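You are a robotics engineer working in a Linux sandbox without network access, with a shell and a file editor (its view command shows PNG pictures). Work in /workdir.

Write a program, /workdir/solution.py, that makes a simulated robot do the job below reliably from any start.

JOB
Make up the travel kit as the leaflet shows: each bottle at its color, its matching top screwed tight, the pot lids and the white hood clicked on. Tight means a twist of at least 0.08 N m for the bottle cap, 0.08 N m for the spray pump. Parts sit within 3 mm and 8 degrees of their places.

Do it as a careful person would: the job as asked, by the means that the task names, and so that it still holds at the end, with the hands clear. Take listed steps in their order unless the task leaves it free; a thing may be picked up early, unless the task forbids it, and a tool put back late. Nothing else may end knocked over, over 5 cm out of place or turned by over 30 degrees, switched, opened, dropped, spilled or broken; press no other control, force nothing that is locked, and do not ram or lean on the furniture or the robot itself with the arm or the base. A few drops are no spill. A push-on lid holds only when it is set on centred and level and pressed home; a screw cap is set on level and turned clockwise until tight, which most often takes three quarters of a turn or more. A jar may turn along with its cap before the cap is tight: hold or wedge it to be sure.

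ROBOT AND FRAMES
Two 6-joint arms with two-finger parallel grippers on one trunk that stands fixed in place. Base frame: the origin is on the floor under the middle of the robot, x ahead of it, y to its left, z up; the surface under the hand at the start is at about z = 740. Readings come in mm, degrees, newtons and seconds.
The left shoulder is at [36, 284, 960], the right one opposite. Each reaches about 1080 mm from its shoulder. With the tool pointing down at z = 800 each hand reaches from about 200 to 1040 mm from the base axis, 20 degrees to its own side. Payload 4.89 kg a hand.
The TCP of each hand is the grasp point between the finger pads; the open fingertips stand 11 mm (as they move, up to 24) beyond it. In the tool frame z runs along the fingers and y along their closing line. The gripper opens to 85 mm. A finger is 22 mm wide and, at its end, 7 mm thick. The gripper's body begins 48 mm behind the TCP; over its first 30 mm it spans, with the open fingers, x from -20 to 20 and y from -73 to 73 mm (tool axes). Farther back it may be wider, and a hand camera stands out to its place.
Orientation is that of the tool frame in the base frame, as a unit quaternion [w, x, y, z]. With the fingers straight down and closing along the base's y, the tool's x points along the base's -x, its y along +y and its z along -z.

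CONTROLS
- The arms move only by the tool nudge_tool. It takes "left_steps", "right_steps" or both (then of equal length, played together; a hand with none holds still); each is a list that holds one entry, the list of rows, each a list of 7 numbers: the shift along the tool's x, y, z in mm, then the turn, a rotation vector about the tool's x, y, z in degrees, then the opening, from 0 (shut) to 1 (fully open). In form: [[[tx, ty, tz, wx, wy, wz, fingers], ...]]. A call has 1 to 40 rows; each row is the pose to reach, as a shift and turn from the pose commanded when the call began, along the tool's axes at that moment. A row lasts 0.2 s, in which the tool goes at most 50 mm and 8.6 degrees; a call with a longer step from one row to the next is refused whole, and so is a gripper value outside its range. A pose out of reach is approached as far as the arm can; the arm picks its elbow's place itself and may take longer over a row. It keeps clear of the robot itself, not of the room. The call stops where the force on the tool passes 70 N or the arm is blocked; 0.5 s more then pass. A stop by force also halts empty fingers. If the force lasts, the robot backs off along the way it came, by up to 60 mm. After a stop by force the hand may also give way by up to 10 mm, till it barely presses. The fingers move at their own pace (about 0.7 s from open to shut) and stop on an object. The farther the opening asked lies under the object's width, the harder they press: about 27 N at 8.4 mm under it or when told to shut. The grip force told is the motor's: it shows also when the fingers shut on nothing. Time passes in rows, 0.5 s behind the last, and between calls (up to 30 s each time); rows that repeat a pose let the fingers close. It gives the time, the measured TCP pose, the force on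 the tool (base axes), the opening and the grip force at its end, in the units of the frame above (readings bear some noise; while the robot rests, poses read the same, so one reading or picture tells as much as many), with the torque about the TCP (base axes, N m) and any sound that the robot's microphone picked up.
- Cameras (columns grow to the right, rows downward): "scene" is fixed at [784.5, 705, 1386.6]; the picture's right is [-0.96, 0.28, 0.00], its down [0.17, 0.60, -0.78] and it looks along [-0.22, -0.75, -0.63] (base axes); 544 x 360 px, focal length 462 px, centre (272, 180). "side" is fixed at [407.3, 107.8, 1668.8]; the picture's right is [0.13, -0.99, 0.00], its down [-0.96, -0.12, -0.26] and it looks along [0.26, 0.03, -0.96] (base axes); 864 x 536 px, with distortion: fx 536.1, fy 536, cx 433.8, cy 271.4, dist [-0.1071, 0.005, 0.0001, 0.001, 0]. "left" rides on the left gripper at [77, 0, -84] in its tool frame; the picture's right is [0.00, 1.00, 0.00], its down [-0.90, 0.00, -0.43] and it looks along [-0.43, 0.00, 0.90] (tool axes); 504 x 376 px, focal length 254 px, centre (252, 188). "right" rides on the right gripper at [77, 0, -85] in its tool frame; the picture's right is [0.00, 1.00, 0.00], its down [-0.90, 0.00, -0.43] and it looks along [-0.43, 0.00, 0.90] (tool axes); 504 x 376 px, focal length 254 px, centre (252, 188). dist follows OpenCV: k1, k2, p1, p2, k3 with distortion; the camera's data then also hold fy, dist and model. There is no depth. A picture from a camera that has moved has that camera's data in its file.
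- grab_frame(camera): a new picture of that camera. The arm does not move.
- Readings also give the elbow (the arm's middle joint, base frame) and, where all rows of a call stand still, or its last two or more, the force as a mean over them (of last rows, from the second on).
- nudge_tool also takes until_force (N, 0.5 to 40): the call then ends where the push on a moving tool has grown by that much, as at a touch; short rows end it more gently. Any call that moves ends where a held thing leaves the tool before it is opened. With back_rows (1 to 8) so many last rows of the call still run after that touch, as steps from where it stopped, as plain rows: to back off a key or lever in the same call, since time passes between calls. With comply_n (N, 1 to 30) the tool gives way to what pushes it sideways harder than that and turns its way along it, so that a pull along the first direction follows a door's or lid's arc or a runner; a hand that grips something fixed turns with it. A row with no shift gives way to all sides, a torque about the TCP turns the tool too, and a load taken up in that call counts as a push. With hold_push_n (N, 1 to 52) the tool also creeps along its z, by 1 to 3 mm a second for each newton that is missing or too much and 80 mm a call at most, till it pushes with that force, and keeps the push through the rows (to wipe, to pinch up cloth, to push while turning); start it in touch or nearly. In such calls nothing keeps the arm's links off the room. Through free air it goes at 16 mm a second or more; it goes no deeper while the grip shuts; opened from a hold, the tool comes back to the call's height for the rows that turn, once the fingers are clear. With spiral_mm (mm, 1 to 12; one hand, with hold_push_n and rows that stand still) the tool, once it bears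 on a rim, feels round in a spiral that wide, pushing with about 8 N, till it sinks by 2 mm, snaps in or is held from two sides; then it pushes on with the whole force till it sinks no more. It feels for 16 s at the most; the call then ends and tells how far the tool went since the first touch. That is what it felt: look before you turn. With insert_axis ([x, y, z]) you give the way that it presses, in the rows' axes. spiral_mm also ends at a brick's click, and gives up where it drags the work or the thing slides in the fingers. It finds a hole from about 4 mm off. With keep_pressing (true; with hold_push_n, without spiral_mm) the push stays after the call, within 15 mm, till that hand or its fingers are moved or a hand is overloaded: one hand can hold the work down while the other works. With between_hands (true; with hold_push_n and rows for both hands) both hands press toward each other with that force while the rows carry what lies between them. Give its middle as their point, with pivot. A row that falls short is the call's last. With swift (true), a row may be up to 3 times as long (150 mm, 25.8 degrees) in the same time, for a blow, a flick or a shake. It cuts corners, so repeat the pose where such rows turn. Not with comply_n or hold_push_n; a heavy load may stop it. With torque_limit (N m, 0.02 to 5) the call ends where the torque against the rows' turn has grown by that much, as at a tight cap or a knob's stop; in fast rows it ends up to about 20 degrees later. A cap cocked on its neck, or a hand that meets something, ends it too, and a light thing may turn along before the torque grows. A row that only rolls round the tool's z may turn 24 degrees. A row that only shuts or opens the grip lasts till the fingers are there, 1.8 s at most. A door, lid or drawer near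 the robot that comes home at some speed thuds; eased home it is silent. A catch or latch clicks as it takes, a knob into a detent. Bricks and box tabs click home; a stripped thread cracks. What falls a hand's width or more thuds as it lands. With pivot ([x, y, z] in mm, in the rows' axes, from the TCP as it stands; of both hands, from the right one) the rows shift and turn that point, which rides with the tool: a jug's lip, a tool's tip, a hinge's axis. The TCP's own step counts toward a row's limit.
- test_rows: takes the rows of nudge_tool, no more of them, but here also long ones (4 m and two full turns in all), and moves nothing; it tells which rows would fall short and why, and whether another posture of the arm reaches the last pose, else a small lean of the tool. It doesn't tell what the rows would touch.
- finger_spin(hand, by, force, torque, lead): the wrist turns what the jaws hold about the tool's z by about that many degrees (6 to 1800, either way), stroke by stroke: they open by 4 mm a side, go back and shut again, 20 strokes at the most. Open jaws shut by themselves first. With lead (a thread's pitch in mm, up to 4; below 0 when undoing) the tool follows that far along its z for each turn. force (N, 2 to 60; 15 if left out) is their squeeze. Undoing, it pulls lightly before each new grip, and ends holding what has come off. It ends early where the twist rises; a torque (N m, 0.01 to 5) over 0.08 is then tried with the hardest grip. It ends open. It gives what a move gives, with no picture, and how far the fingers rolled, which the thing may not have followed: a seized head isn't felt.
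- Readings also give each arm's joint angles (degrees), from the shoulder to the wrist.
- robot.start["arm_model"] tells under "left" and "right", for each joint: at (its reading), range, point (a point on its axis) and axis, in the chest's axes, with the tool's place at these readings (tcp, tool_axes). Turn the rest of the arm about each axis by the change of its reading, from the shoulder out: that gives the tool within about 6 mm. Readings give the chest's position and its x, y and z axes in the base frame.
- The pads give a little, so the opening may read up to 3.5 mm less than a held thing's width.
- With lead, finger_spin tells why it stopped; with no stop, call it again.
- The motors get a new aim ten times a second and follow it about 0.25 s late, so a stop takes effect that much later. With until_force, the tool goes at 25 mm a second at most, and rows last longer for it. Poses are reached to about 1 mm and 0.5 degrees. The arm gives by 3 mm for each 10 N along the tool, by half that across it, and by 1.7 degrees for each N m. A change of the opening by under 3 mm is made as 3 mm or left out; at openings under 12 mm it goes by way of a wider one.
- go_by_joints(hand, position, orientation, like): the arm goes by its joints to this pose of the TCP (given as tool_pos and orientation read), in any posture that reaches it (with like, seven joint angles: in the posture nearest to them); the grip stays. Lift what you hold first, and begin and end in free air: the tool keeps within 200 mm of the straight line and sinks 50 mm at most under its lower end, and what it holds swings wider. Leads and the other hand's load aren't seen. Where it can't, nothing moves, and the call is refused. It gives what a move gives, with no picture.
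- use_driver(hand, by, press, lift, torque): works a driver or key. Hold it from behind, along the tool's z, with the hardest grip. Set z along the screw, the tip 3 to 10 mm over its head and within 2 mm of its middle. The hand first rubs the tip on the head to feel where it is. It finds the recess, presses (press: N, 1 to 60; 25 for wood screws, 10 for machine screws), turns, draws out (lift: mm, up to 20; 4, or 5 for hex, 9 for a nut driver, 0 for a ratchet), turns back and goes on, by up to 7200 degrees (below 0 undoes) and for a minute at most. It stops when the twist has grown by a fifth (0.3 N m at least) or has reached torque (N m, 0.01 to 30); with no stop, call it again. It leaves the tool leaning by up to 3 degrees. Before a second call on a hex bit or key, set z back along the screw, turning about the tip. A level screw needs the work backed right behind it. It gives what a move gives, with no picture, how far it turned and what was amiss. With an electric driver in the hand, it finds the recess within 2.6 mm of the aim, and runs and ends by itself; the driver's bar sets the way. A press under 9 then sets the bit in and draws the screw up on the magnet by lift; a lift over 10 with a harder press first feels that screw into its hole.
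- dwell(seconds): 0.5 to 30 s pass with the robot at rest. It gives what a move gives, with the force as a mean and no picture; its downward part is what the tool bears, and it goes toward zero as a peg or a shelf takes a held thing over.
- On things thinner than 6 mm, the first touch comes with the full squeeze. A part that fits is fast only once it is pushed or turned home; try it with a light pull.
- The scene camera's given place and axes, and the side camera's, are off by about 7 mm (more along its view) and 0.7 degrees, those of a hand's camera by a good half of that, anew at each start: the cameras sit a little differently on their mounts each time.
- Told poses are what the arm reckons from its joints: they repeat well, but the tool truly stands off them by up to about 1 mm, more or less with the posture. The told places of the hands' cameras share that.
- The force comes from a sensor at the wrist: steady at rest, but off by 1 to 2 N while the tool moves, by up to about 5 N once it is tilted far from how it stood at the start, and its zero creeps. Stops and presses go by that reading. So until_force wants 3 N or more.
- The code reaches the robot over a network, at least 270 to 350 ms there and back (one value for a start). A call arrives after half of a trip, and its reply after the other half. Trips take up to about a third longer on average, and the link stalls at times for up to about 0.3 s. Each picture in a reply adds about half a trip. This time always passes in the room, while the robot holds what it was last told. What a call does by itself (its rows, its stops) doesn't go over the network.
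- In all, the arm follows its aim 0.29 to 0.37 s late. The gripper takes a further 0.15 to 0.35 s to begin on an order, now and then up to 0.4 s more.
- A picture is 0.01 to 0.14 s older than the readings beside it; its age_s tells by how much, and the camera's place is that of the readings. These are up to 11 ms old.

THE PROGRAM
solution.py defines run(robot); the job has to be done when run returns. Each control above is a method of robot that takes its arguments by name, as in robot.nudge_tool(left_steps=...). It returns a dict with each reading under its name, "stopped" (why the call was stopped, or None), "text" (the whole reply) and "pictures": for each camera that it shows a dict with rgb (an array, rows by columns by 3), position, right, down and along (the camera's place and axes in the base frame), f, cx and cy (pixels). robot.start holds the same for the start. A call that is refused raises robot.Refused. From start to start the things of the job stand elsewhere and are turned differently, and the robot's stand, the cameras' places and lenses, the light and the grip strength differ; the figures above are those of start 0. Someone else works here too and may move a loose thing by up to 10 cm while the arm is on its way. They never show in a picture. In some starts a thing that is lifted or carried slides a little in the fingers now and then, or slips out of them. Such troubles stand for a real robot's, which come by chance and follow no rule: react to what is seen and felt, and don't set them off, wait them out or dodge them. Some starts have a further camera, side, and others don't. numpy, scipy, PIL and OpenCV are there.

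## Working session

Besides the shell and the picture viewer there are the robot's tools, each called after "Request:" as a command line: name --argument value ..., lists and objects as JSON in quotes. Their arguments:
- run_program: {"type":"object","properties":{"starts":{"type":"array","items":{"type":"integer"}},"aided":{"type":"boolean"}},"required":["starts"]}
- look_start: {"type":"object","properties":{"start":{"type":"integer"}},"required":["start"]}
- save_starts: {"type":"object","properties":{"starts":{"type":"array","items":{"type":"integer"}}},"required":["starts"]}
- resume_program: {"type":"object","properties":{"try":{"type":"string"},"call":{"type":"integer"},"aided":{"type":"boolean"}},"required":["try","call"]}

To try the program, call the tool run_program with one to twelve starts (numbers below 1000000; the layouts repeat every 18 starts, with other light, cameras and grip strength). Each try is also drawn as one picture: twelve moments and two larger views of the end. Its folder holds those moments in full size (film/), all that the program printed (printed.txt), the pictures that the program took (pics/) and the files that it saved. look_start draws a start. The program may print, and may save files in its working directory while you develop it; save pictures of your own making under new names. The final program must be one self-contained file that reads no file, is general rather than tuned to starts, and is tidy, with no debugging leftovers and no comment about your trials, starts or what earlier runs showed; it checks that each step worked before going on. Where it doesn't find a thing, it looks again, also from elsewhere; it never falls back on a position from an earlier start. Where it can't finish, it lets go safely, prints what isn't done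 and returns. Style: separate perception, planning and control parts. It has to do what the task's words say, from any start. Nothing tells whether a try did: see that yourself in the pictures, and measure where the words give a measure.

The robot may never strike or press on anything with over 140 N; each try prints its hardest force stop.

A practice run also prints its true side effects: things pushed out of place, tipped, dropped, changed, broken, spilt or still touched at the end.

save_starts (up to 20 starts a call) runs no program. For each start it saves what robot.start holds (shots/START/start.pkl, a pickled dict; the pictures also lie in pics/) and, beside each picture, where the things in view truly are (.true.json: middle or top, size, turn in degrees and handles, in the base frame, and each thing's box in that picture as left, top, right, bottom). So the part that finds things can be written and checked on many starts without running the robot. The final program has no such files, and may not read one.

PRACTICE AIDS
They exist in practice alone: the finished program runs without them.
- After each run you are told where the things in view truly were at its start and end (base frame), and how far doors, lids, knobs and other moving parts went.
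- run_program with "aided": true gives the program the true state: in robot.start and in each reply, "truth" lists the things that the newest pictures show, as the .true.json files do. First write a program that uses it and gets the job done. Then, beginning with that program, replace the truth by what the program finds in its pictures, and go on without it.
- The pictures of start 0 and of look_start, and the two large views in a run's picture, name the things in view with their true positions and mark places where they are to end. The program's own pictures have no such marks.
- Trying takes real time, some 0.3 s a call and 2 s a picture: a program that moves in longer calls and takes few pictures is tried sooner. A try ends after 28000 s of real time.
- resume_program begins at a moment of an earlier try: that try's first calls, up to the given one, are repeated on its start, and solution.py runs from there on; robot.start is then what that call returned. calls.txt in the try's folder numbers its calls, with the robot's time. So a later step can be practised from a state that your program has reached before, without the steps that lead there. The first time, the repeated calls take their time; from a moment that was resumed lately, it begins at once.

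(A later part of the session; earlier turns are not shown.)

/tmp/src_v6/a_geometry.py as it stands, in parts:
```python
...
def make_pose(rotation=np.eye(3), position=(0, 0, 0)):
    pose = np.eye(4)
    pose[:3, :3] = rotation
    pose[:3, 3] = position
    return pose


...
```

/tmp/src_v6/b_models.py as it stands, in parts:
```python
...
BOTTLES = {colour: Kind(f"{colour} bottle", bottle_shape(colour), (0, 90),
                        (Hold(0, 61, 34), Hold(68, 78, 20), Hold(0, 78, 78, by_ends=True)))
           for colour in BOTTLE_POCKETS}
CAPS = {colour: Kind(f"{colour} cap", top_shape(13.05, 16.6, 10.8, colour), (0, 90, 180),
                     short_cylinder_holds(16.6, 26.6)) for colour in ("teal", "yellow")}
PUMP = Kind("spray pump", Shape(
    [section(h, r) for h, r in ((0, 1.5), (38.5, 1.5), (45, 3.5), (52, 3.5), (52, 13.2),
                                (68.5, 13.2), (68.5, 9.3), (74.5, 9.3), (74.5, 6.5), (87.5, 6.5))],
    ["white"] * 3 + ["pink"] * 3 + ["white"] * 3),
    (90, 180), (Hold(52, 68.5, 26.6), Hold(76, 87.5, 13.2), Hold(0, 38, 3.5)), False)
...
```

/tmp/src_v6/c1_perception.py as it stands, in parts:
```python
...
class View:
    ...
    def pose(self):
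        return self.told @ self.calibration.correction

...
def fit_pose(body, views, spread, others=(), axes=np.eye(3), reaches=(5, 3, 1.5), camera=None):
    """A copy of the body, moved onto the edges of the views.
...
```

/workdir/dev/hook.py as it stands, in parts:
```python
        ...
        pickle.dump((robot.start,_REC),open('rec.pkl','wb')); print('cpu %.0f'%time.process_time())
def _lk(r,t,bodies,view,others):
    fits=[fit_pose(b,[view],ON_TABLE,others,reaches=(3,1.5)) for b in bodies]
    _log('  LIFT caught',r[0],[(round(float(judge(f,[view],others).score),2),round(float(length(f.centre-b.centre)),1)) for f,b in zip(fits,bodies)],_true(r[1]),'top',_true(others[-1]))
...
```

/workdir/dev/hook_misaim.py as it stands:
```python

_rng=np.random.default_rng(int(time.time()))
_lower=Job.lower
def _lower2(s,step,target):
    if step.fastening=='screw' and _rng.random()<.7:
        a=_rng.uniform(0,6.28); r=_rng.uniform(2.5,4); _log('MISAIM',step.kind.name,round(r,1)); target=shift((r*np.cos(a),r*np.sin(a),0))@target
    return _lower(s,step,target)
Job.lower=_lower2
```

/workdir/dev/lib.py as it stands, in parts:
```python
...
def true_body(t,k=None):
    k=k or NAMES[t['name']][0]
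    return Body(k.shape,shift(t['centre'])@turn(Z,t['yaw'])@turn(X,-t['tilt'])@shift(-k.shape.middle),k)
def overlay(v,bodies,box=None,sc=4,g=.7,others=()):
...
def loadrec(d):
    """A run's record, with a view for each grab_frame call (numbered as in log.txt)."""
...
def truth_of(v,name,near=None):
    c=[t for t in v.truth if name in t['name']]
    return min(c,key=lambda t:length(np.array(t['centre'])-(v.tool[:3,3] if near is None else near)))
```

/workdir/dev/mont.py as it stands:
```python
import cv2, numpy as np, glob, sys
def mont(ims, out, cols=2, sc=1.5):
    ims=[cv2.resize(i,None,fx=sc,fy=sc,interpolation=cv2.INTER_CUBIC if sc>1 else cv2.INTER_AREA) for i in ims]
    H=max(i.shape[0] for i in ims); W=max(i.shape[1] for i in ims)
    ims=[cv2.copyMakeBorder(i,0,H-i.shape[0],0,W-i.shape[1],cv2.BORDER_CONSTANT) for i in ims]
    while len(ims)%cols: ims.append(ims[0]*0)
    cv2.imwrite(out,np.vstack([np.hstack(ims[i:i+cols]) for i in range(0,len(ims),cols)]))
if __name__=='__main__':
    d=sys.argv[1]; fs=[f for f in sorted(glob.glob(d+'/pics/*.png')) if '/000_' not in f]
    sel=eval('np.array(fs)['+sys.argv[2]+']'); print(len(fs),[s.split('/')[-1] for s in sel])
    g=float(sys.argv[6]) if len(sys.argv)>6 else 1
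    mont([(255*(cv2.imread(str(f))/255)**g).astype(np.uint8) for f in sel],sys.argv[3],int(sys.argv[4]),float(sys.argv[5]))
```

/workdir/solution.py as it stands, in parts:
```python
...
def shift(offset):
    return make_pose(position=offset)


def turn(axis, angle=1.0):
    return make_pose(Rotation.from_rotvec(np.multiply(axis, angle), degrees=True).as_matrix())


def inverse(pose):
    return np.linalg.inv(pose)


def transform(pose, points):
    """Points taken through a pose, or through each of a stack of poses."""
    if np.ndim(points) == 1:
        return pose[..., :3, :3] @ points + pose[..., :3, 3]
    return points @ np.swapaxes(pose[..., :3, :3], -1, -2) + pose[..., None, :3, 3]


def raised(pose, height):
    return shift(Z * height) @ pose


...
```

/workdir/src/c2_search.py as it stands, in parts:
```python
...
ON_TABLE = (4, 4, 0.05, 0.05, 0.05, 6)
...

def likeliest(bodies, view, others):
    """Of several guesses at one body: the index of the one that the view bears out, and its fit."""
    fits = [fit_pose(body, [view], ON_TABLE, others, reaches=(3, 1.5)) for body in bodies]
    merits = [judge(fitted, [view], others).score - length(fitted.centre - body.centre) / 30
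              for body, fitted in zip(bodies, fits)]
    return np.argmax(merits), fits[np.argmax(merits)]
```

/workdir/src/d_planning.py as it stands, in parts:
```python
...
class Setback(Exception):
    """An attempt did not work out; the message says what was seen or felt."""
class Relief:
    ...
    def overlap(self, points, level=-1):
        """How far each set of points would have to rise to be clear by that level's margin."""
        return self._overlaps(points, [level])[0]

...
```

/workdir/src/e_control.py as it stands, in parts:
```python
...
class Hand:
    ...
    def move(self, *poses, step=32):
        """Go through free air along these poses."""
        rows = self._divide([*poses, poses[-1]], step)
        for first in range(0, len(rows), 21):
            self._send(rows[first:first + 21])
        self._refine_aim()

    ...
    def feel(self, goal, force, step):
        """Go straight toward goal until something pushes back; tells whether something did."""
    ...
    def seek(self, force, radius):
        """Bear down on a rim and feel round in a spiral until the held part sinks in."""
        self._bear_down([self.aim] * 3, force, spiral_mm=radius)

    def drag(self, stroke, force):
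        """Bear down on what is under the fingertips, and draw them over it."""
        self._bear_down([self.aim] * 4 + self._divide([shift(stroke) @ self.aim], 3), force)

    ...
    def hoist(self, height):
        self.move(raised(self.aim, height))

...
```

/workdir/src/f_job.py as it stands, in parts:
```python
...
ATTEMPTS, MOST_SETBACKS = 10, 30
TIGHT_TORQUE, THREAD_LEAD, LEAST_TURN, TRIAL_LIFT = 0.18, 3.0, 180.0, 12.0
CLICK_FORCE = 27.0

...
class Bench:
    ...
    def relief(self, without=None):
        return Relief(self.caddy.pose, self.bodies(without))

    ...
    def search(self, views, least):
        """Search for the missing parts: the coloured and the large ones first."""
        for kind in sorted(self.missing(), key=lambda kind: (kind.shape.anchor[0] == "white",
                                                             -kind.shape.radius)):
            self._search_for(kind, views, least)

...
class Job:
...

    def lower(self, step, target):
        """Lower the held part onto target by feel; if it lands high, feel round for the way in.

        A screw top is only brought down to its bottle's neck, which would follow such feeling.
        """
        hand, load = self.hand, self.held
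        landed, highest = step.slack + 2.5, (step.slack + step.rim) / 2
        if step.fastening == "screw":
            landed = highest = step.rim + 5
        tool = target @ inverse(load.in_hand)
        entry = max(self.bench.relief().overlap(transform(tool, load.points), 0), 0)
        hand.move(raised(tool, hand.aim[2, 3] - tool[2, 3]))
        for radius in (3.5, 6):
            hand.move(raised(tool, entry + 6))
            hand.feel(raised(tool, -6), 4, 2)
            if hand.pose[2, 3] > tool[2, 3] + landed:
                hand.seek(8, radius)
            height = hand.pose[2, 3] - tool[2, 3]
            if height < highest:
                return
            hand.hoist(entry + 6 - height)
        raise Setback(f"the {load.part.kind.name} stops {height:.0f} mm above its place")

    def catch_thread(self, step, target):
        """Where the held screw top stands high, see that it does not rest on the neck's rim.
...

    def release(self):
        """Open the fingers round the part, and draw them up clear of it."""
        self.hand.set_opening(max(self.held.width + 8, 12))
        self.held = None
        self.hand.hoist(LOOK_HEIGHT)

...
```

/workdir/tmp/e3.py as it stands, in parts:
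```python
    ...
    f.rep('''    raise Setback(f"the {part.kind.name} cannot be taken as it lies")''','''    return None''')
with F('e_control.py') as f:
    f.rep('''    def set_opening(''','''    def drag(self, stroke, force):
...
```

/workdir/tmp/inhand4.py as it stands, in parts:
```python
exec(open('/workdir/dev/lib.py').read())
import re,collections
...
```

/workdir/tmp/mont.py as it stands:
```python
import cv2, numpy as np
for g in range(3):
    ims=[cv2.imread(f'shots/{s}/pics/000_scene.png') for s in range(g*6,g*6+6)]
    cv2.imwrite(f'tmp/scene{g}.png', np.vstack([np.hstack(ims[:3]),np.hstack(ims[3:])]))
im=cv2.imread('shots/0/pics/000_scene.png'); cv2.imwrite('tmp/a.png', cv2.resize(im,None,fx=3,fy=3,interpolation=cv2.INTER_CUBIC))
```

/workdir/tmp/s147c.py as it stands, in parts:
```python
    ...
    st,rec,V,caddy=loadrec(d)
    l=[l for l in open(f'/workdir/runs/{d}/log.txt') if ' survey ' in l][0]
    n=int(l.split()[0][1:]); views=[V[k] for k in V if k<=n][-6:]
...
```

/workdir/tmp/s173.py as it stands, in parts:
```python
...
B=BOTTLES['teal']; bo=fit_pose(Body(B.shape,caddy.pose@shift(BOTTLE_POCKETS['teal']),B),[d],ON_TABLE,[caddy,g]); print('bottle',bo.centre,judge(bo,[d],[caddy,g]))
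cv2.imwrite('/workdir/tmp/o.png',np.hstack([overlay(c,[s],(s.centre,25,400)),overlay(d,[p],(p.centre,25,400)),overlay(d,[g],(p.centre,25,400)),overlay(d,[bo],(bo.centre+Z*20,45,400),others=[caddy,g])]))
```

Request:
run_program --starts '[180,181,182,183,184,185]' --aided true

```text
start 180: the program ran to its end; ended at 966 s after 405 calls; force stops 0; side effects: none; picture: runs/038_start180/film.png
truly, at the start (base frame, mm): square shampoo bottle middle [862.0, 121.0, 779.0], turned 35.0 degrees; square lotion bottle middle [717.0, 163.0, 779.0], turned -59.0 degrees; square spray bottle middle [789.0, 64.0, 779.0], turned -79.0 degrees; little pot middle [773.0, 253.0, 753.0], turned -65.0 degrees; little pot middle [567.0, 43.0, 753.0], turned -25.0 degrees; little funnel middle [544.0, 120.0, 762.0], turned -131.0 degrees; bottle cap middle [622.0, -139.0, 748.0], turned -104.0 degrees; bottle cap middle [575.0, -83.0, 748.0], turned -58.0 degrees; spray pump middle [619.0, 137.0, 753.0], turned -151.0 degrees; pump hood middle [508.0, -16.0, 752.0], turned -100.0 degrees; pot lid middle [499.0, 70.0, 746.0], turned 73.0 degrees; pot lid middle [425.0, -3.0, 746.0], turned 73.0 degrees; travel kit leaflet middle [823.0, -145.0, 873.0], turned -135.0 degrees; kit caddy middle [684.0, -6.0, 754.0], turned -135.0 degrees; filter cap middle [983.0, 307.0, 884.0], turned -70.0 degrees; lint basket middle [983.0, 307.0, 883.0], turned -135.0 degrees
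truly, at the end (base frame, mm): square shampoo bottle middle [741.0, 14.0, 785.0], turned -135.0 degrees; square lotion bottle middle [702.0, -24.0, 785.0], turned 133.0 degrees; square spray bottle middle [664.0, -62.0, 785.0], turned -137.0 degrees; little pot middle [624.0, -22.0, 771.0], turned 155.0 degrees; little pot middle [701.0, 54.0, 771.0], turned 171.0 degrees; little funnel middle [662.0, 16.0, 775.0], turned 161.0 degrees; bottle cap middle [741.0, 14.0, 821.0], turned 1.0 degrees; bottle cap middle [702.0, -24.0, 821.0], turned 41.0 degrees; spray pump middle [664.0, -62.0, 804.0], turned 127.0 degrees; pump hood middle [664.0, -62.0, 842.0], turned 97.0 degrees; pot lid middle [702.0, 54.0, 785.0], turned 12.0 degrees; pot lid middle [624.0, -22.0, 784.0], turned -2.0 degrees
pink bottle: stopped in row 6 (left hand): the held thing left the tool
The travel kit is made up.
cpu 29

start 181: the program ran to its end; ended at 853 s after 333 calls; force stops 0; side effects: none; picture: runs/038_start181/film.png
truly, at the start (base frame, mm): square shampoo bottle middle [918.0, 63.0, 779.0], turned -129.0 degrees; square lotion bottle middle [757.0, 114.0, 779.0], turned 53.0 degrees; square spray bottle middle [819.0, 42.0, 779.0], turned 82.0 degrees; little pot middle [709.0, 213.0, 753.0], turned -104.0 degrees; little pot middle [647.0, 133.0, 753.0], turned -57.0 degrees; little funnel middle [793.0, 168.0, 762.0], turned 160.0 degrees; bottle cap middle [534.0, -126.0, 748.0], turned -167.0 degrees; bottle cap middle [698.0, 86.0, 748.0], turned 137.0 degrees; spray pump middle [512.0, -67.0, 753.0], turned -40.0 degrees; pump hood middle [582.0, -82.0, 752.0], turned 148.0 degrees; pot lid middle [602.0, 25.0, 746.0], turned -146.0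 degrees; pot lid middle [508.0, 17.0, 746.0], turned 84.0 degrees; filter cap middle [1018.0, 272.0, 884.0], turned -70.0 degrees; lint basket middle [1018.0, 272.0, 883.0], turned -135.0 degrees; kit caddy middle [719.0, -42.0, 754.0], turned -135.0 degrees; travel kit leaflet middle [858.0, -181.0, 873.0], turned -135.0 degrees
truly, at the end (base frame, mm): square shampoo bottle middle [775.0, -21.0, 785.0], turned -135.0 degrees; square lotion bottle middle [737.0, -59.0, 785.0], turned 45.0 degrees; square spray bottle middle [699.0, -98.0, 785.0], turned 43.0 degrees; little pot middle [660.0, -58.0, 771.0], turned -4.0 degrees; little pot middle [736.0, 18.0, 771.0], turned -171.0 degrees; little funnel middle [697.0, -20.0, 775.0], turned 70.0 degrees; bottle cap middle [775.0, -21.0, 821.0], turned -141.0 degrees; bottle cap middle [737.0, -59.0, 821.0], turned 160.0 degrees; spray pump middle [699.0, -98.0, 804.0], turned 168.0 degrees; pump hood middle [699.0, -98.0, 842.0], turned -102.0 degrees; pot lid middle [736.0, 18.0, 784.0], turned 82.0 degrees; pot lid middle [660.0, -58.0, 784.0], turned 71.0 degrees
pot: stopped in row 12 (left hand): the held thing left the tool
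The travel kit is made up.
cpu 34

start 182: the program ran to its end; ended at 901 s after 346 calls; force stops 0; side effects: none; picture: runs/038_start182/film.png
truly, at the start (base frame, mm): square shampoo bottle middle [744.0, 256.0, 779.0], turned -21.0 degrees; square lotion bottle middle [830.0, 202.0, 779.0], turned 17.0 degrees; square spray bottle middle [778.0, 142.0, 779.0], turned -154.0 degrees; little pot middle [664.0, 285.0, 753.0], turned 44.0 degrees; little pot middle [647.0, 208.0, 753.0], turned -155.0 degrees; little funnel middle [775.0, 315.0, 762.0], turned 123.0 degrees; bottle cap middle [620.0, 140.0, 748.0], turned 116.0 degrees; bottle cap middle [462.0, 78.0, 748.0], turned 150.0 degrees; spray pump middle [554.0, 206.0, 753.0], turned 141.0 degrees; pump hood middle [623.0, -62.0, 752.0], turned 165.0 degrees; pot lid middle [549.0, 119.0, 746.0], turned 122.0 degrees; pot lid middle [529.0, 32.0, 746.0], turned -110.0 degrees; travel kit leaflet middle [823.0, -75.0, 873.0], turned -135.0 degrees; kit caddy middle [684.0, 64.0, 754.0], turned -135.0 degrees; filter cap middle [983.0, 378.0, 884.0], turned -70.0 degrees; lint basket middle [983.0, 378.0, 883.0], turned -135.0 degrees
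truly, at the end (base frame, mm): square shampoo bottle middle [740.0, 84.0, 785.0], turned 136.0 degrees; square lotion bottle middle [701.0, 46.0, 785.0], turned -45.0 degrees; square spray bottle middle [664.0, 7.0, 785.0], turned -137.0 degrees; little pot middle [624.0, 46.0, 771.0], turned -103.0 degrees; little pot middle [701.0, 123.0, 771.0], turned 40.0 degrees; little funnel middle [662.0, 85.0, 775.0], turned -48.0 degrees; bottle cap middle [740.0, 84.0, 821.0], turned 123.0 degrees; bottle cap middle [701.0, 46.0, 821.0], turned 50.0 degrees; spray pump middle [664.0, 7.0, 804.0], turned 126.0 degrees; pump hood middle [664.0, 7.0, 842.0], turned -88.0 degrees; pot lid middle [701.0, 123.0, 784.0], turned 25.0 degrees; pot lid middle [624.0, 46.0, 784.0], turned 167.0 degrees
hood: the hood is not where it was
The travel kit is made up.
cpu 26

start 183: the program ran to its end; ended at 841 s after 321 calls; force stops 0; side effects: none; picture: runs/038_start183/film.png
truly, at the start (base frame, mm): square shampoo bottle middle [831.0, 3.0, 779.0], turned -140.0 degrees; square lotion bottle middle [670.0, 67.0, 779.0], turned -152.0 degrees; square spray bottle middle [751.0, -31.0, 779.0], turned -143.0 degrees; little pot middle [598.0, 2.0, 753.0], turned -132.0 degrees; little pot middle [565.0, 59.0, 753.0], turned 168.0 degrees; little funnel middle [786.0, 162.0, 762.0], turned 66.0 degrees; bottle cap middle [506.0, -5.0, 748.0], turned 90.0 degrees; bottle cap middle [590.0, -228.0, 748.0], turned -33.0 degrees; spray pump middle [544.0, -288.0, 788.0], turned -135.0 degrees; pump hood middle [526.0, -216.0, 752.0], turned -142.0 degrees; pot lid middle [532.0, -61.0, 746.0], turned 45.0 degrees; pot lid middle [474.0, -145.0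, 746.0], turned 111.0 degrees; travel kit leaflet middle [788.0, -252.0, 873.0], turned -135.0 degrees; kit caddy middle [648.0, -112.0, 754.0], turned -135.0 degrees; filter cap middle [948.0, 201.0, 884.0], turned -70.0 degrees; lint basket middle [948.0, 201.0, 883.0], turned -135.0 degrees
truly, at the end (base frame, mm): square shampoo bottle middle [704.0, -92.0, 785.0], turned -44.0 degrees; square lotion bottle middle [665.0, -130.0, 785.0], turned 45.0 degrees; square spray bottle middle [628.0, -168.0, 785.0], turned 45.0 degrees; little pot middle [663.0, -52.0, 771.0], turned -73.0 degrees; little pot middle [587.0, -129.0, 771.0], turned 23.0 degrees; little funnel middle [625.0, -90.0, 775.0], turned -125.0 degrees; bottle cap middle [704.0, -92.0, 821.0], turned 138.0 degrees; bottle cap middle [665.0, -130.0, 821.0], turned 26.0 degrees; spray pump middle [628.0, -168.0, 804.0], turned -63.0 degrees; pump hood middle [628.0, -168.0, 842.0], turned 87.0 degrees; pot lid middle [663.0, -52.0, 784.0], turned 73.0 degrees; pot lid middle [587.0, -129.0, 784.0], turned -13.0 degrees
The travel kit is made up.
cpu 23

start 184: the program ran to its end; ended at 871 s after 345 calls; force stops 0; side effects: none; picture: runs/038_start184/film.png
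truly, at the start (base frame, mm): square shampoo bottle middle [745.0, 85.0, 779.0], turned -107.0 degrees; square lotion bottle middle [627.0, 91.0, 779.0], turned -110.0 degrees; square spray bottle middle [697.0, 13.0, 779.0], turned 63.0 degrees; little pot middle [628.0, 179.0, 753.0], turned -46.0 degrees; little pot middle [547.0, 138.0, 753.0], turned 178.0 degrees; little funnel middle [688.0, 243.0, 762.0], turned -145.0 degrees; bottle cap middle [426.0, -15.0, 748.0], turned -42.0 degrees; bottle cap middle [499.0, 41.0, 748.0], turned 65.0 degrees; spray pump middle [506.0, -185.0, 753.0], turned -164.0 degrees; pump hood middle [445.0, -160.0, 752.0], turned -2.0 degrees; pot lid middle [355.0, -48.0, 746.0], turned 146.0 degrees; pot lid middle [444.0, -85.0, 746.0], turned -47.0 degrees; travel kit leaflet middle [717.0, -181.0, 873.0], turned -135.0 degrees; filter cap middle [877.0, 272.0, 884.0], turned -70.0 degrees; kit caddy middle [578.0, -42.0, 754.0], turned -135.0 degrees; blow-dryer body middle [925.0, 289.0, 813.0], turned -70.0 degrees
truly, at the end (base frame, mm): square shampoo bottle middle [634.0, -21.0, 785.0], turned 45.0 degrees; square lotion bottle middle [596.0, -59.0, 785.0], turned 46.0 degrees; square spray bottle middle [558.0, -98.0, 785.0], turned -135.0 degrees; little pot middle [519.0, -59.0, 771.0], turned 173.0 degrees; little pot middle [596.0, 18.0, 771.0], turned 80.0 degrees; little funnel middle [557.0, -20.0, 775.0], turned 126.0 degrees; bottle cap middle [634.0, -21.0, 821.0], turned -100.0 degrees; bottle cap middle [596.0, -59.0, 821.0], turned -80.0 degrees; spray pump middle [558.0, -98.0, 804.0], turned -164.0 degrees; pump hood middle [558.0, -98.0, 842.0], turned -85.0 degrees; pot lid middle [519.0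, -59.0, 784.0], turned -164.0 degrees; pot lid middle [596.0, 18.0, 784.0], turned -130.0 degrees
The travel kit is made up.
cpu 25

start 185: the program ran to its end; ended at 846 s after 317 calls; force stops 0; side effects: none; picture: runs/038_start185/film.png
truly, at the start (base frame, mm): square shampoo bottle middle [776.0, 138.0, 779.0], turned -131.0 degrees; square lotion bottle middle [641.0, 148.0, 779.0], turned 178.0 degrees; square spray bottle middle [689.0, 86.0, 779.0], turned -140.0 degrees; little pot middle [578.0, 292.0, 753.0], turned 126.0 degrees; little pot middle [587.0, 190.0, 753.0], turned 75.0 degrees; little funnel middle [715.0, 173.0, 762.0], turned -25.0 degrees; bottle cap middle [346.0, -2.0, 748.0], turned -14.0 degrees; bottle cap middle [486.0, 119.0, 748.0], turned -60.0 degrees; spray pump middle [473.0, -146.0, 788.0], turned -135.0 degrees; pump hood middle [538.0, -109.0, 752.0], turned -129.0 degrees; pot lid middle [408.0, 52.0, 746.0], turned -159.0 degrees; pot lid middle [454.0, -46.0, 746.0], turned -139.0 degrees; travel kit leaflet middle [717.0, -110.0, 873.0], turned -135.0 degrees; filter cap middle [877.0, 342.0, 884.0], turned -70.0 degrees; lint basket middle [877.0, 342.0, 883.0], turned -135.0 degrees; kit caddy middle [578.0, 29.0, 754.0], turned -135.0 degrees
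truly, at the end (base frame, mm): square shampoo bottle middle [634.0, 49.0, 785.0], turned -46.0 degrees; square lotion bottle middle [596.0, 11.0, 785.0], turned -46.0 degrees; square spray bottle middle [558.0, -27.0, 785.0], turned 45.0 degrees; little pot middle [518.0, 12.0, 771.0], turned 55.0 degrees; little pot middle [595.0, 89.0, 771.0], turned -21.0 degrees; little funnel middle [557.0, 51.0, 775.0], turned -41.0 degrees; bottle cap middle [634.0, 49.0, 821.0], turned 34.0 degrees; bottle cap middle [596.0, 11.0, 821.0], turned 151.0 degrees; spray pump middle [558.0, -27.0, 804.0], turned 98.0 degrees; pump hood middle [558.0, -27.0, 842.0], turned -93.0 degrees; pot lid middle [596.0, 89.0, 785.0], turned 96.0 degrees; pot lid middle [518.0, 12.0, 784.0], turned 108.0 degrees
The travel kit is made up.
cpu 23
```

```bash
cd /workdir; cat > tmp/lift.py <<'E'
import glob,re,sys
for f in sorted(glob.glob(f'/workdir/runs/{sys.argv[1]}/log.txt')):
    on=False; s=''
    for l in open(f):
        if ' PLAN ' in l:
            if s: print(f[18:26],s)
            on='direct' in l and bool(re.search('cap|pump',l)); s=re.split(r' \d',l.split('PLAN ')[1])[0]+':' if on else ''; seen=False
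        if not on: continue
        if 'MISAIM' in l: s+=' off '+l.split()[-1]
        if 'carried' in l: seen=True
        if seen and 'confirm' in l: on=False
        if 'feel 4' in l: s+=' h%s'%re.findall(r'-?\d+\.?\d*',l.split('goal')[1])[2]
        if 'LIFT' in l: s+=' L'+l.split('caught ')[1].split(' err')[0].replace(' ','')
        if ' seek ' in l: s+=' seek'
        if 'SETBACK' in l: s+=' SB '+l.split('SETBACK')[1].strip()
E
python3 tmp/lift.py '038*'; grep -c leant runs/038*/log.txt | grep -v :0; grep -h "fingers rolled" runs/038*/log.txt | grep -o "rolled: [0-9.]*" | sort | awk '{printf $2" "}'
```

```text
start180 teal cap: off 3.7 h17.5 L0[(0.65,0.8),(0.52,1.9)] h11.1 L0[(0.62,0.9),(0.46,0.8)] h11.1 L0[(0.65,1.0),(0.48,0.6)] h11.1 L0[(0.65,0.9),(0.46,0.8)] h12.3
start180 yellow cap: off 2.8 h18.3 L0[(0.58,0.8),(0.44,0.9)] h9.8 L0[(0.65,0.4),(0.49,1.0)] h11.7 L0[(0.61,0.7),(0.46,1.0)] h10.5 L0[(0.65,0.7),(0.45,1.1)] h8.7
start180 spray pump: h16.6 L0[(0.62,2.4),(0.35,0.6)] h11.8 L0[(0.64,2.1),(0.36,0.8)] h12.3 L0[(0.64,1.4),(0.36,1.4)] h6.
start181 teal cap: off 3.7 h17.1 L0[(0.62,0.6),(0.55,1.9)] h9.5 L1[(0.38,0.4),(0.74,2.5)] h8.3
start181 yellow cap: off 2.8 h17.4 L0[(0.6,0.5),(0.45,1.0)] h6.1
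start181 spray pump: h12.6
start182 teal cap: off 3.2 h17.4 L0[(0.67,0.7),(0.52,1.2)] h9.4 L0[(0.65,0.6),(0.47,1.3)] h12. L0[(0.64,1.2),(0.46,1.2)] h11.2 L0[(0.63,1.2),(0.46,1.1)] h12.1
start182 yellow cap: off 3.0 h17.4 L0[(0.62,0.7),(0.55,1.9)] h8.9 L1[(0.43,0.6),(0.7,2.4)] h8.5
start182 spray pump: off 3.7 h17.8 L0[(0.63,2.2),(0.4,1.4)] h5.9
start183 teal cap: off 3.8 h17.1 L0[(0.53,0.1),(0.42,1.8)] h6.3
start183 yellow cap: h11.9
start183 spray pump: off 3.7 h17.5 L0[(0.62,0.6),(0.45,1.2)] h9.4 L0[(0.61,0.5),(0.44,0.1)] h11.3 L0[(0.59,1.2),(0.44,0.2)] h8.5
start184 teal cap: off 3.7 h17.3 L0[(0.59,0.7),(0.45,1.0)] h6.3
start184 yellow cap: off 2.8 h17.6 L0[(0.59,0.3),(0.43,1.2)] h5.9
start184 spray pump: h14.9 L0[(0.57,1.4),(0.26,1.3)] h15.5 L0[(0.5,0.8),(0.29,2.9)] h10.6 L0[(0.56,4.3),(0.25,1.2)] h5.1
start185 teal cap: off 2.8 h17.1 L0[(0.63,0.6),(0.51,1.6)] h9.3 L1[(0.46,1.3),(0.77,1.6)] h8.3
start185 yellow cap: h14.2 L0[(0.72,0.5),(0.54,2.3)] h7.7
start185 spray pump: off 3.1 h17.6 L0[(0.61,0.3),(0.52,2.0)] h6.1
715.0 717.0 718.0 718.0 725.0 725.0 727.0 727.0 727.0 728.0 728.0 728.0 730.0 732.0 733.0 734.0 734.0 737.0 
```

```bash
cd /workdir; export OMP_NUM_THREADS=1; cat > tmp/lift2.py <<'E'
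exec(open('/workdir/dev/lib.py').read())
import re
KINDS={k.name:k for k in [*BOTTLES.values(),*CAPS.values(),PUMP]}
ims=[]
for d in ['038_start180','038_start182','038_start184']:
    st,rec,V,caddy=loadrec(d)
    for l in open(f'/workdir/runs/{d}/log.txt'):
        if ' PLAN ' in l: name=re.split(r' \d',l.split('PLAN ')[1])[0]
        if 'LIFT' in l:
            n=int(l.split()[0][1:]); v=V[n]; K=KINDS[name]; B=BOTTLES[name.split()[0].replace('spray','pink')]
            tt=truth_of(v,name.split()[-1]); tb=truth_of(v,'bottle ' if 0 else 'square',tt['centre'])
            top=true_body(tt,K); top.pose=make_pose(np.eye(3),top.pose[:3,3]) if K is not PUMP else top.pose
            bo=true_body(tb,B); ft=fit_pose(top,[v],ON_TABLE); fb=fit_pose(bo,[v],ON_TABLE,[caddy,top],reaches=(3,1.5))
            R=v.tool[:3,:3]
            print(d[-3:],n,name,'true miss',((np.array(tt['centre'])-tb['centre'])@R)[:2],'z',tt['foot_top_z'][0]-tb['foot_top_z'][1],'tilt',tt['tilt'],tb['tilt'],'fit err top',((ft.centre-top.centre)@R)[:2],'bottle',((fb.centre-bo.centre)@R)[:2],'tool',v.tool[:3,3].round(1))
            if name=='teal cap' and len(ims)<8: ims.append(overlay(v,[ft,fb],(ft.centre-Z*25,48,380),others=[caddy]))
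cv2.imwrite('/workdir/tmp/o.png',np.vstack([np.hstack(ims[:4]),np.hstack(ims[4:8])]))
E
python3 tmp/lift2.py | cut -c1-170
```

```text
180 174 teal cap true miss [4.16 3.11] z 11.0 tilt 1 0 fit err top [0.29 0.15] bottle [-0.08  0.44] tool [738.3  18.4 865.1]
180 178 teal cap true miss [-2.28  0.29] z 11.0 tilt 1 0 fit err top [0.58 0.45] bottle [-0.34  0.75] tool [741.3  13.  865.1]
180 182 teal cap true miss [-2.28  0.29] z 10.0 tilt 1 0 fit err top [1.28 0.26] bottle [-0.33  1.01] tool [740.7  13.2 864.6]
180 186 teal cap true miss [-1.6   1.03] z 11.0 tilt 1 0 fit err top [ 0.58 -0.21] bottle [-0.24  0.88] tool [740.9  13.3 865.1]
180 216 yellow cap true miss [-2.25  2.04] z 12.0 tilt 0 0 fit err top [0.42 0.39] bottle [-0.63  0.68] tool [704.6 -23.5 866.4]
180 220 yellow cap true miss [-0.72  0.75] z 10.0 tilt 1 0 fit err top [0.95 0.38] bottle [-0.21  0.54] tool [702.8 -23.6 864.8]
180 224 yellow cap true miss [-2.13  0.63] z 10.0 tilt 3 0 fit err top [0.48 0.11] bottle [-0.43  0.57] tool [703.6 -25.3 865.6]
180 228 yellow cap true miss [-2.13  0.63] z 9.0 tilt 5 0 fit err top [1.81 0.52] bottle [-0.5   0.68] tool [703.5 -24.9 865. ]
180 257 spray pump true miss [-35.17   0.4 ] z -41.0 tilt 0 0 fit err top [-1.26  0.15] bottle [-0.66  0.75] tool [656.1 -45.  851.1]
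180 261 spray pump true miss [-34.6    0.61] z -41.0 tilt 0 0 fit err top [-2.33  0.3 ] bottle [-0.47  0.59] tool [656.6 -44.6 851.1]
180 265 spray pump true miss [-34.82   0.12] z -40.0 tilt 0 0 fit err top [-2.23  0.93] bottle [-0.11  0.73] tool [655.5 -43.  851.9]
182 118 teal cap true miss [ 0.96 -3.48] z 11.0 tilt 0 0 fit err top [-0.04  0.39] bottle [-0.34  0.03] tool [734.9  83.3 866.4]
182 122 teal cap true miss [-0.65 -0.76] z 9.0 tilt 2 0 fit err top [0.27 0.43] bottle [-0.27  0.24] tool [738.2  84.5 864.4]
182 126 teal cap true miss [-1.41 -0.1 ] z 10.0 tilt 2 0 fit err top [0.03 0.15] bottle [-0.82  0.08] tool [739.2  84.1 865.2]
182 130 teal cap true miss [-1.3  -0.14] z 9.0 tilt 3 0 fit err top [0.1  0.03] bottle [-0.79  0.09] tool [739.3  84.  864.5]
182 159 yellow cap true miss [-0.92  3.59] z 11.0 tilt 0 0 fit err top [0.34 0.1 ] bottle [-0.47  0.69] tool [703.9  48.2 861.4]
182 163 yellow cap true miss [0.03 0.08] z -5.0 tilt 0 0 fit err top [-0.25 -0.01] bottle [-0.7   0.22] tool [701.7  45.9 860.2]
182 191 spray pump true miss [-36.86   0.73] z -41.0 tilt 1 0 fit err top [-3.28  1.21] bottle [-1.2   0.15] tool [659.7  19.8 853.1]
184 122 teal cap true miss [2.81 1.25] z 12.0 tilt 0 0 fit err top [0.47 0.16] bottle [-0.06 -0.24] tool [633.  -18.2 866.2]
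184 153 yellow cap true miss [-2.63  2.65] z 12.0 tilt 0 0 fit err top [ 0.93 -0.57] bottle [-0.66  0.17] tool [598.6 -60.2 862.7]
184 200 spray pump true miss [-31.2   0.3] z -42.0 tilt 1 0 fit err top [-0.73  0.52] bottle [-0.52  0.4 ] tool [540.  -98.2 854.3]
184 204 spray pump true miss [-28.34   0.34] z -42.0 tilt 1 5 fit err top [-1.52 -0.43] bottle [0.7 0.4] tool [531.8 -98.7 858. ]
184 208 spray pump true miss [-37.94  -0.09] z -41.0 tilt 1 1 fit err top [-5.48  0.68] bottle [-0.97  0.15] tool [549.  -97.  856.3]
```

View /workdir/tmp/o.png

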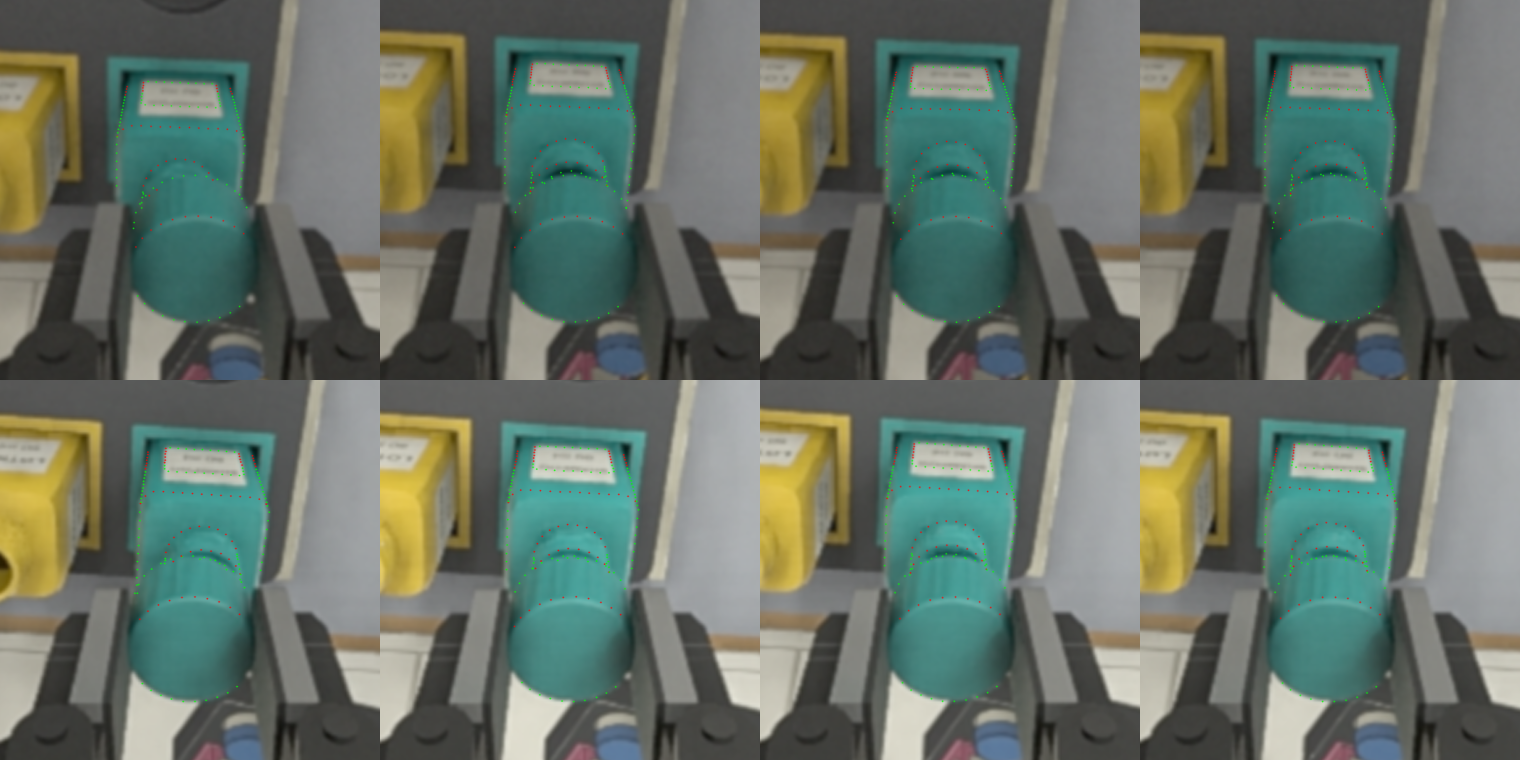

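```bash
cd /workdir; export OMP_NUM_THREADS=1; python3 - <<'E'
import sys; sys.path.insert(0,'/workdir/dev'); from ed import F
s=open('/workdir/src/c2_search.py').read()
s=s[:s.index('\n\ndef likeliest')]
open('/workdir/src/c2_search.py','w').write(s)
s=open('/workdir/src/f_job.py').read()
s=s.replace('TIGHT_TORQUE, THREAD_LEAD, LEAST_TURN, TRIAL_LIFT = 0.18, 3.0, 180.0, 12.0\n','TIGHT_TORQUE, THREAD_LEAD, LEAST_TURN = 0.18, 3.0, 180.0\n')
i=s.index('    def lower(self'); j=s.index('    def release(self')
s=s[:i]+'''    def lower(self, step, target):
        """Lower the held part onto target by feel; if it lands high, feel round for the way in."""
        hand, load = self.hand, self.held
        landed, highest = step.slack + 2.5, (step.slack + step.rim) / 2
        if step.fastening == "screw":
            landed = highest = step.rim + 5
        tool = target @ inverse(load.in_hand)
        entry = max(self.bench.relief().overlap(transform(tool, load.points), 0), 0)
        hand.move(raised(tool, hand.aim[2, 3] - tool[2, 3]))
        for radius in (3.5, 6):
            hand.move(raised(tool, entry + 6))
            hand.feel(raised(tool, -6), 4, 2)
            if hand.pose[2, 3] > tool[2, 3] + landed:
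                hand.seek(8, radius)
            height = hand.pose[2, 3] - tool[2, 3]
            if height < highest:
                # A bottle would tip along with a top that slides on its rim, so the top hops.
                if step.fastening == "screw" and height > step.rim - 1.2:
                    hand.hop_round((2.1, 3.7), 3)
                return
            hand.hoist(entry + 6 - height)
        raise Setback(f"the {load.part.kind.name} stops {height:.0f} mm above its place")

'''+s[j:]
s=s.replace('''        if step.fastening == "screw":
            self.catch_thread(step, target)
''','')
open('/workdir/src/f_job.py','w').write(s)
with F('e_control.py') as f:
    f.rep('''    def drag(self, stroke, force):
''','''    def hop_round(self, radii, depth):
        """Set the held part down on rings round where it rests, until it sinks in by depth.

        If it never does, it ends where it came lowest.
        """
        def land(spot):
            self.move(raised(self.aim, depth + 1), raised(spot, depth))
            self.feel(raised(spot, -3 * depth), 4, 1)
            return self.aim

        landings = [self.aim]
        for (ring, radius), angle in itertools.product(enumerate(radii), range(0, 360, 60)):
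            landings.append(land(shift(radius * turn(Z, angle + 30 * ring)[:3, 0]) @ landings[0]))
            if landings[-1][2, 3] < landings[0][2, 3] - depth:
                return
        land(min(landings, key=lambda pose: pose[2, 3]))

    def drag(self, stroke, force):
''')
h=open('/workdir/dev/hook.py').read(); h=h[:h.index('def _lk(')]; open('/workdir/dev/hook.py','w').write(h)
E
sed -i 's/r=_rng.uniform(2.5,4)/r=_rng.uniform(1.0,3.2)/; s/_rng.random()<.7/_rng.random()<.8/' dev/hook_misaim.py
python3 dev/build.py dev/hook.py dev/hook_misaim.py; awk 'length>100' src/*.py; python3 -c "import ast;ast.parse(open('/workdir/solution.py').read())"; tail -c 200 src/c2_search.py; head -c 120 src/d_planning.py
```

```text
(score := judge(fitted, [view]).score) > best:
                best, found = score, fitted
            if best > CONVINCING:
                break
        if found:
            break
    return found

# ======================================================================================
# Planning
# =================
```

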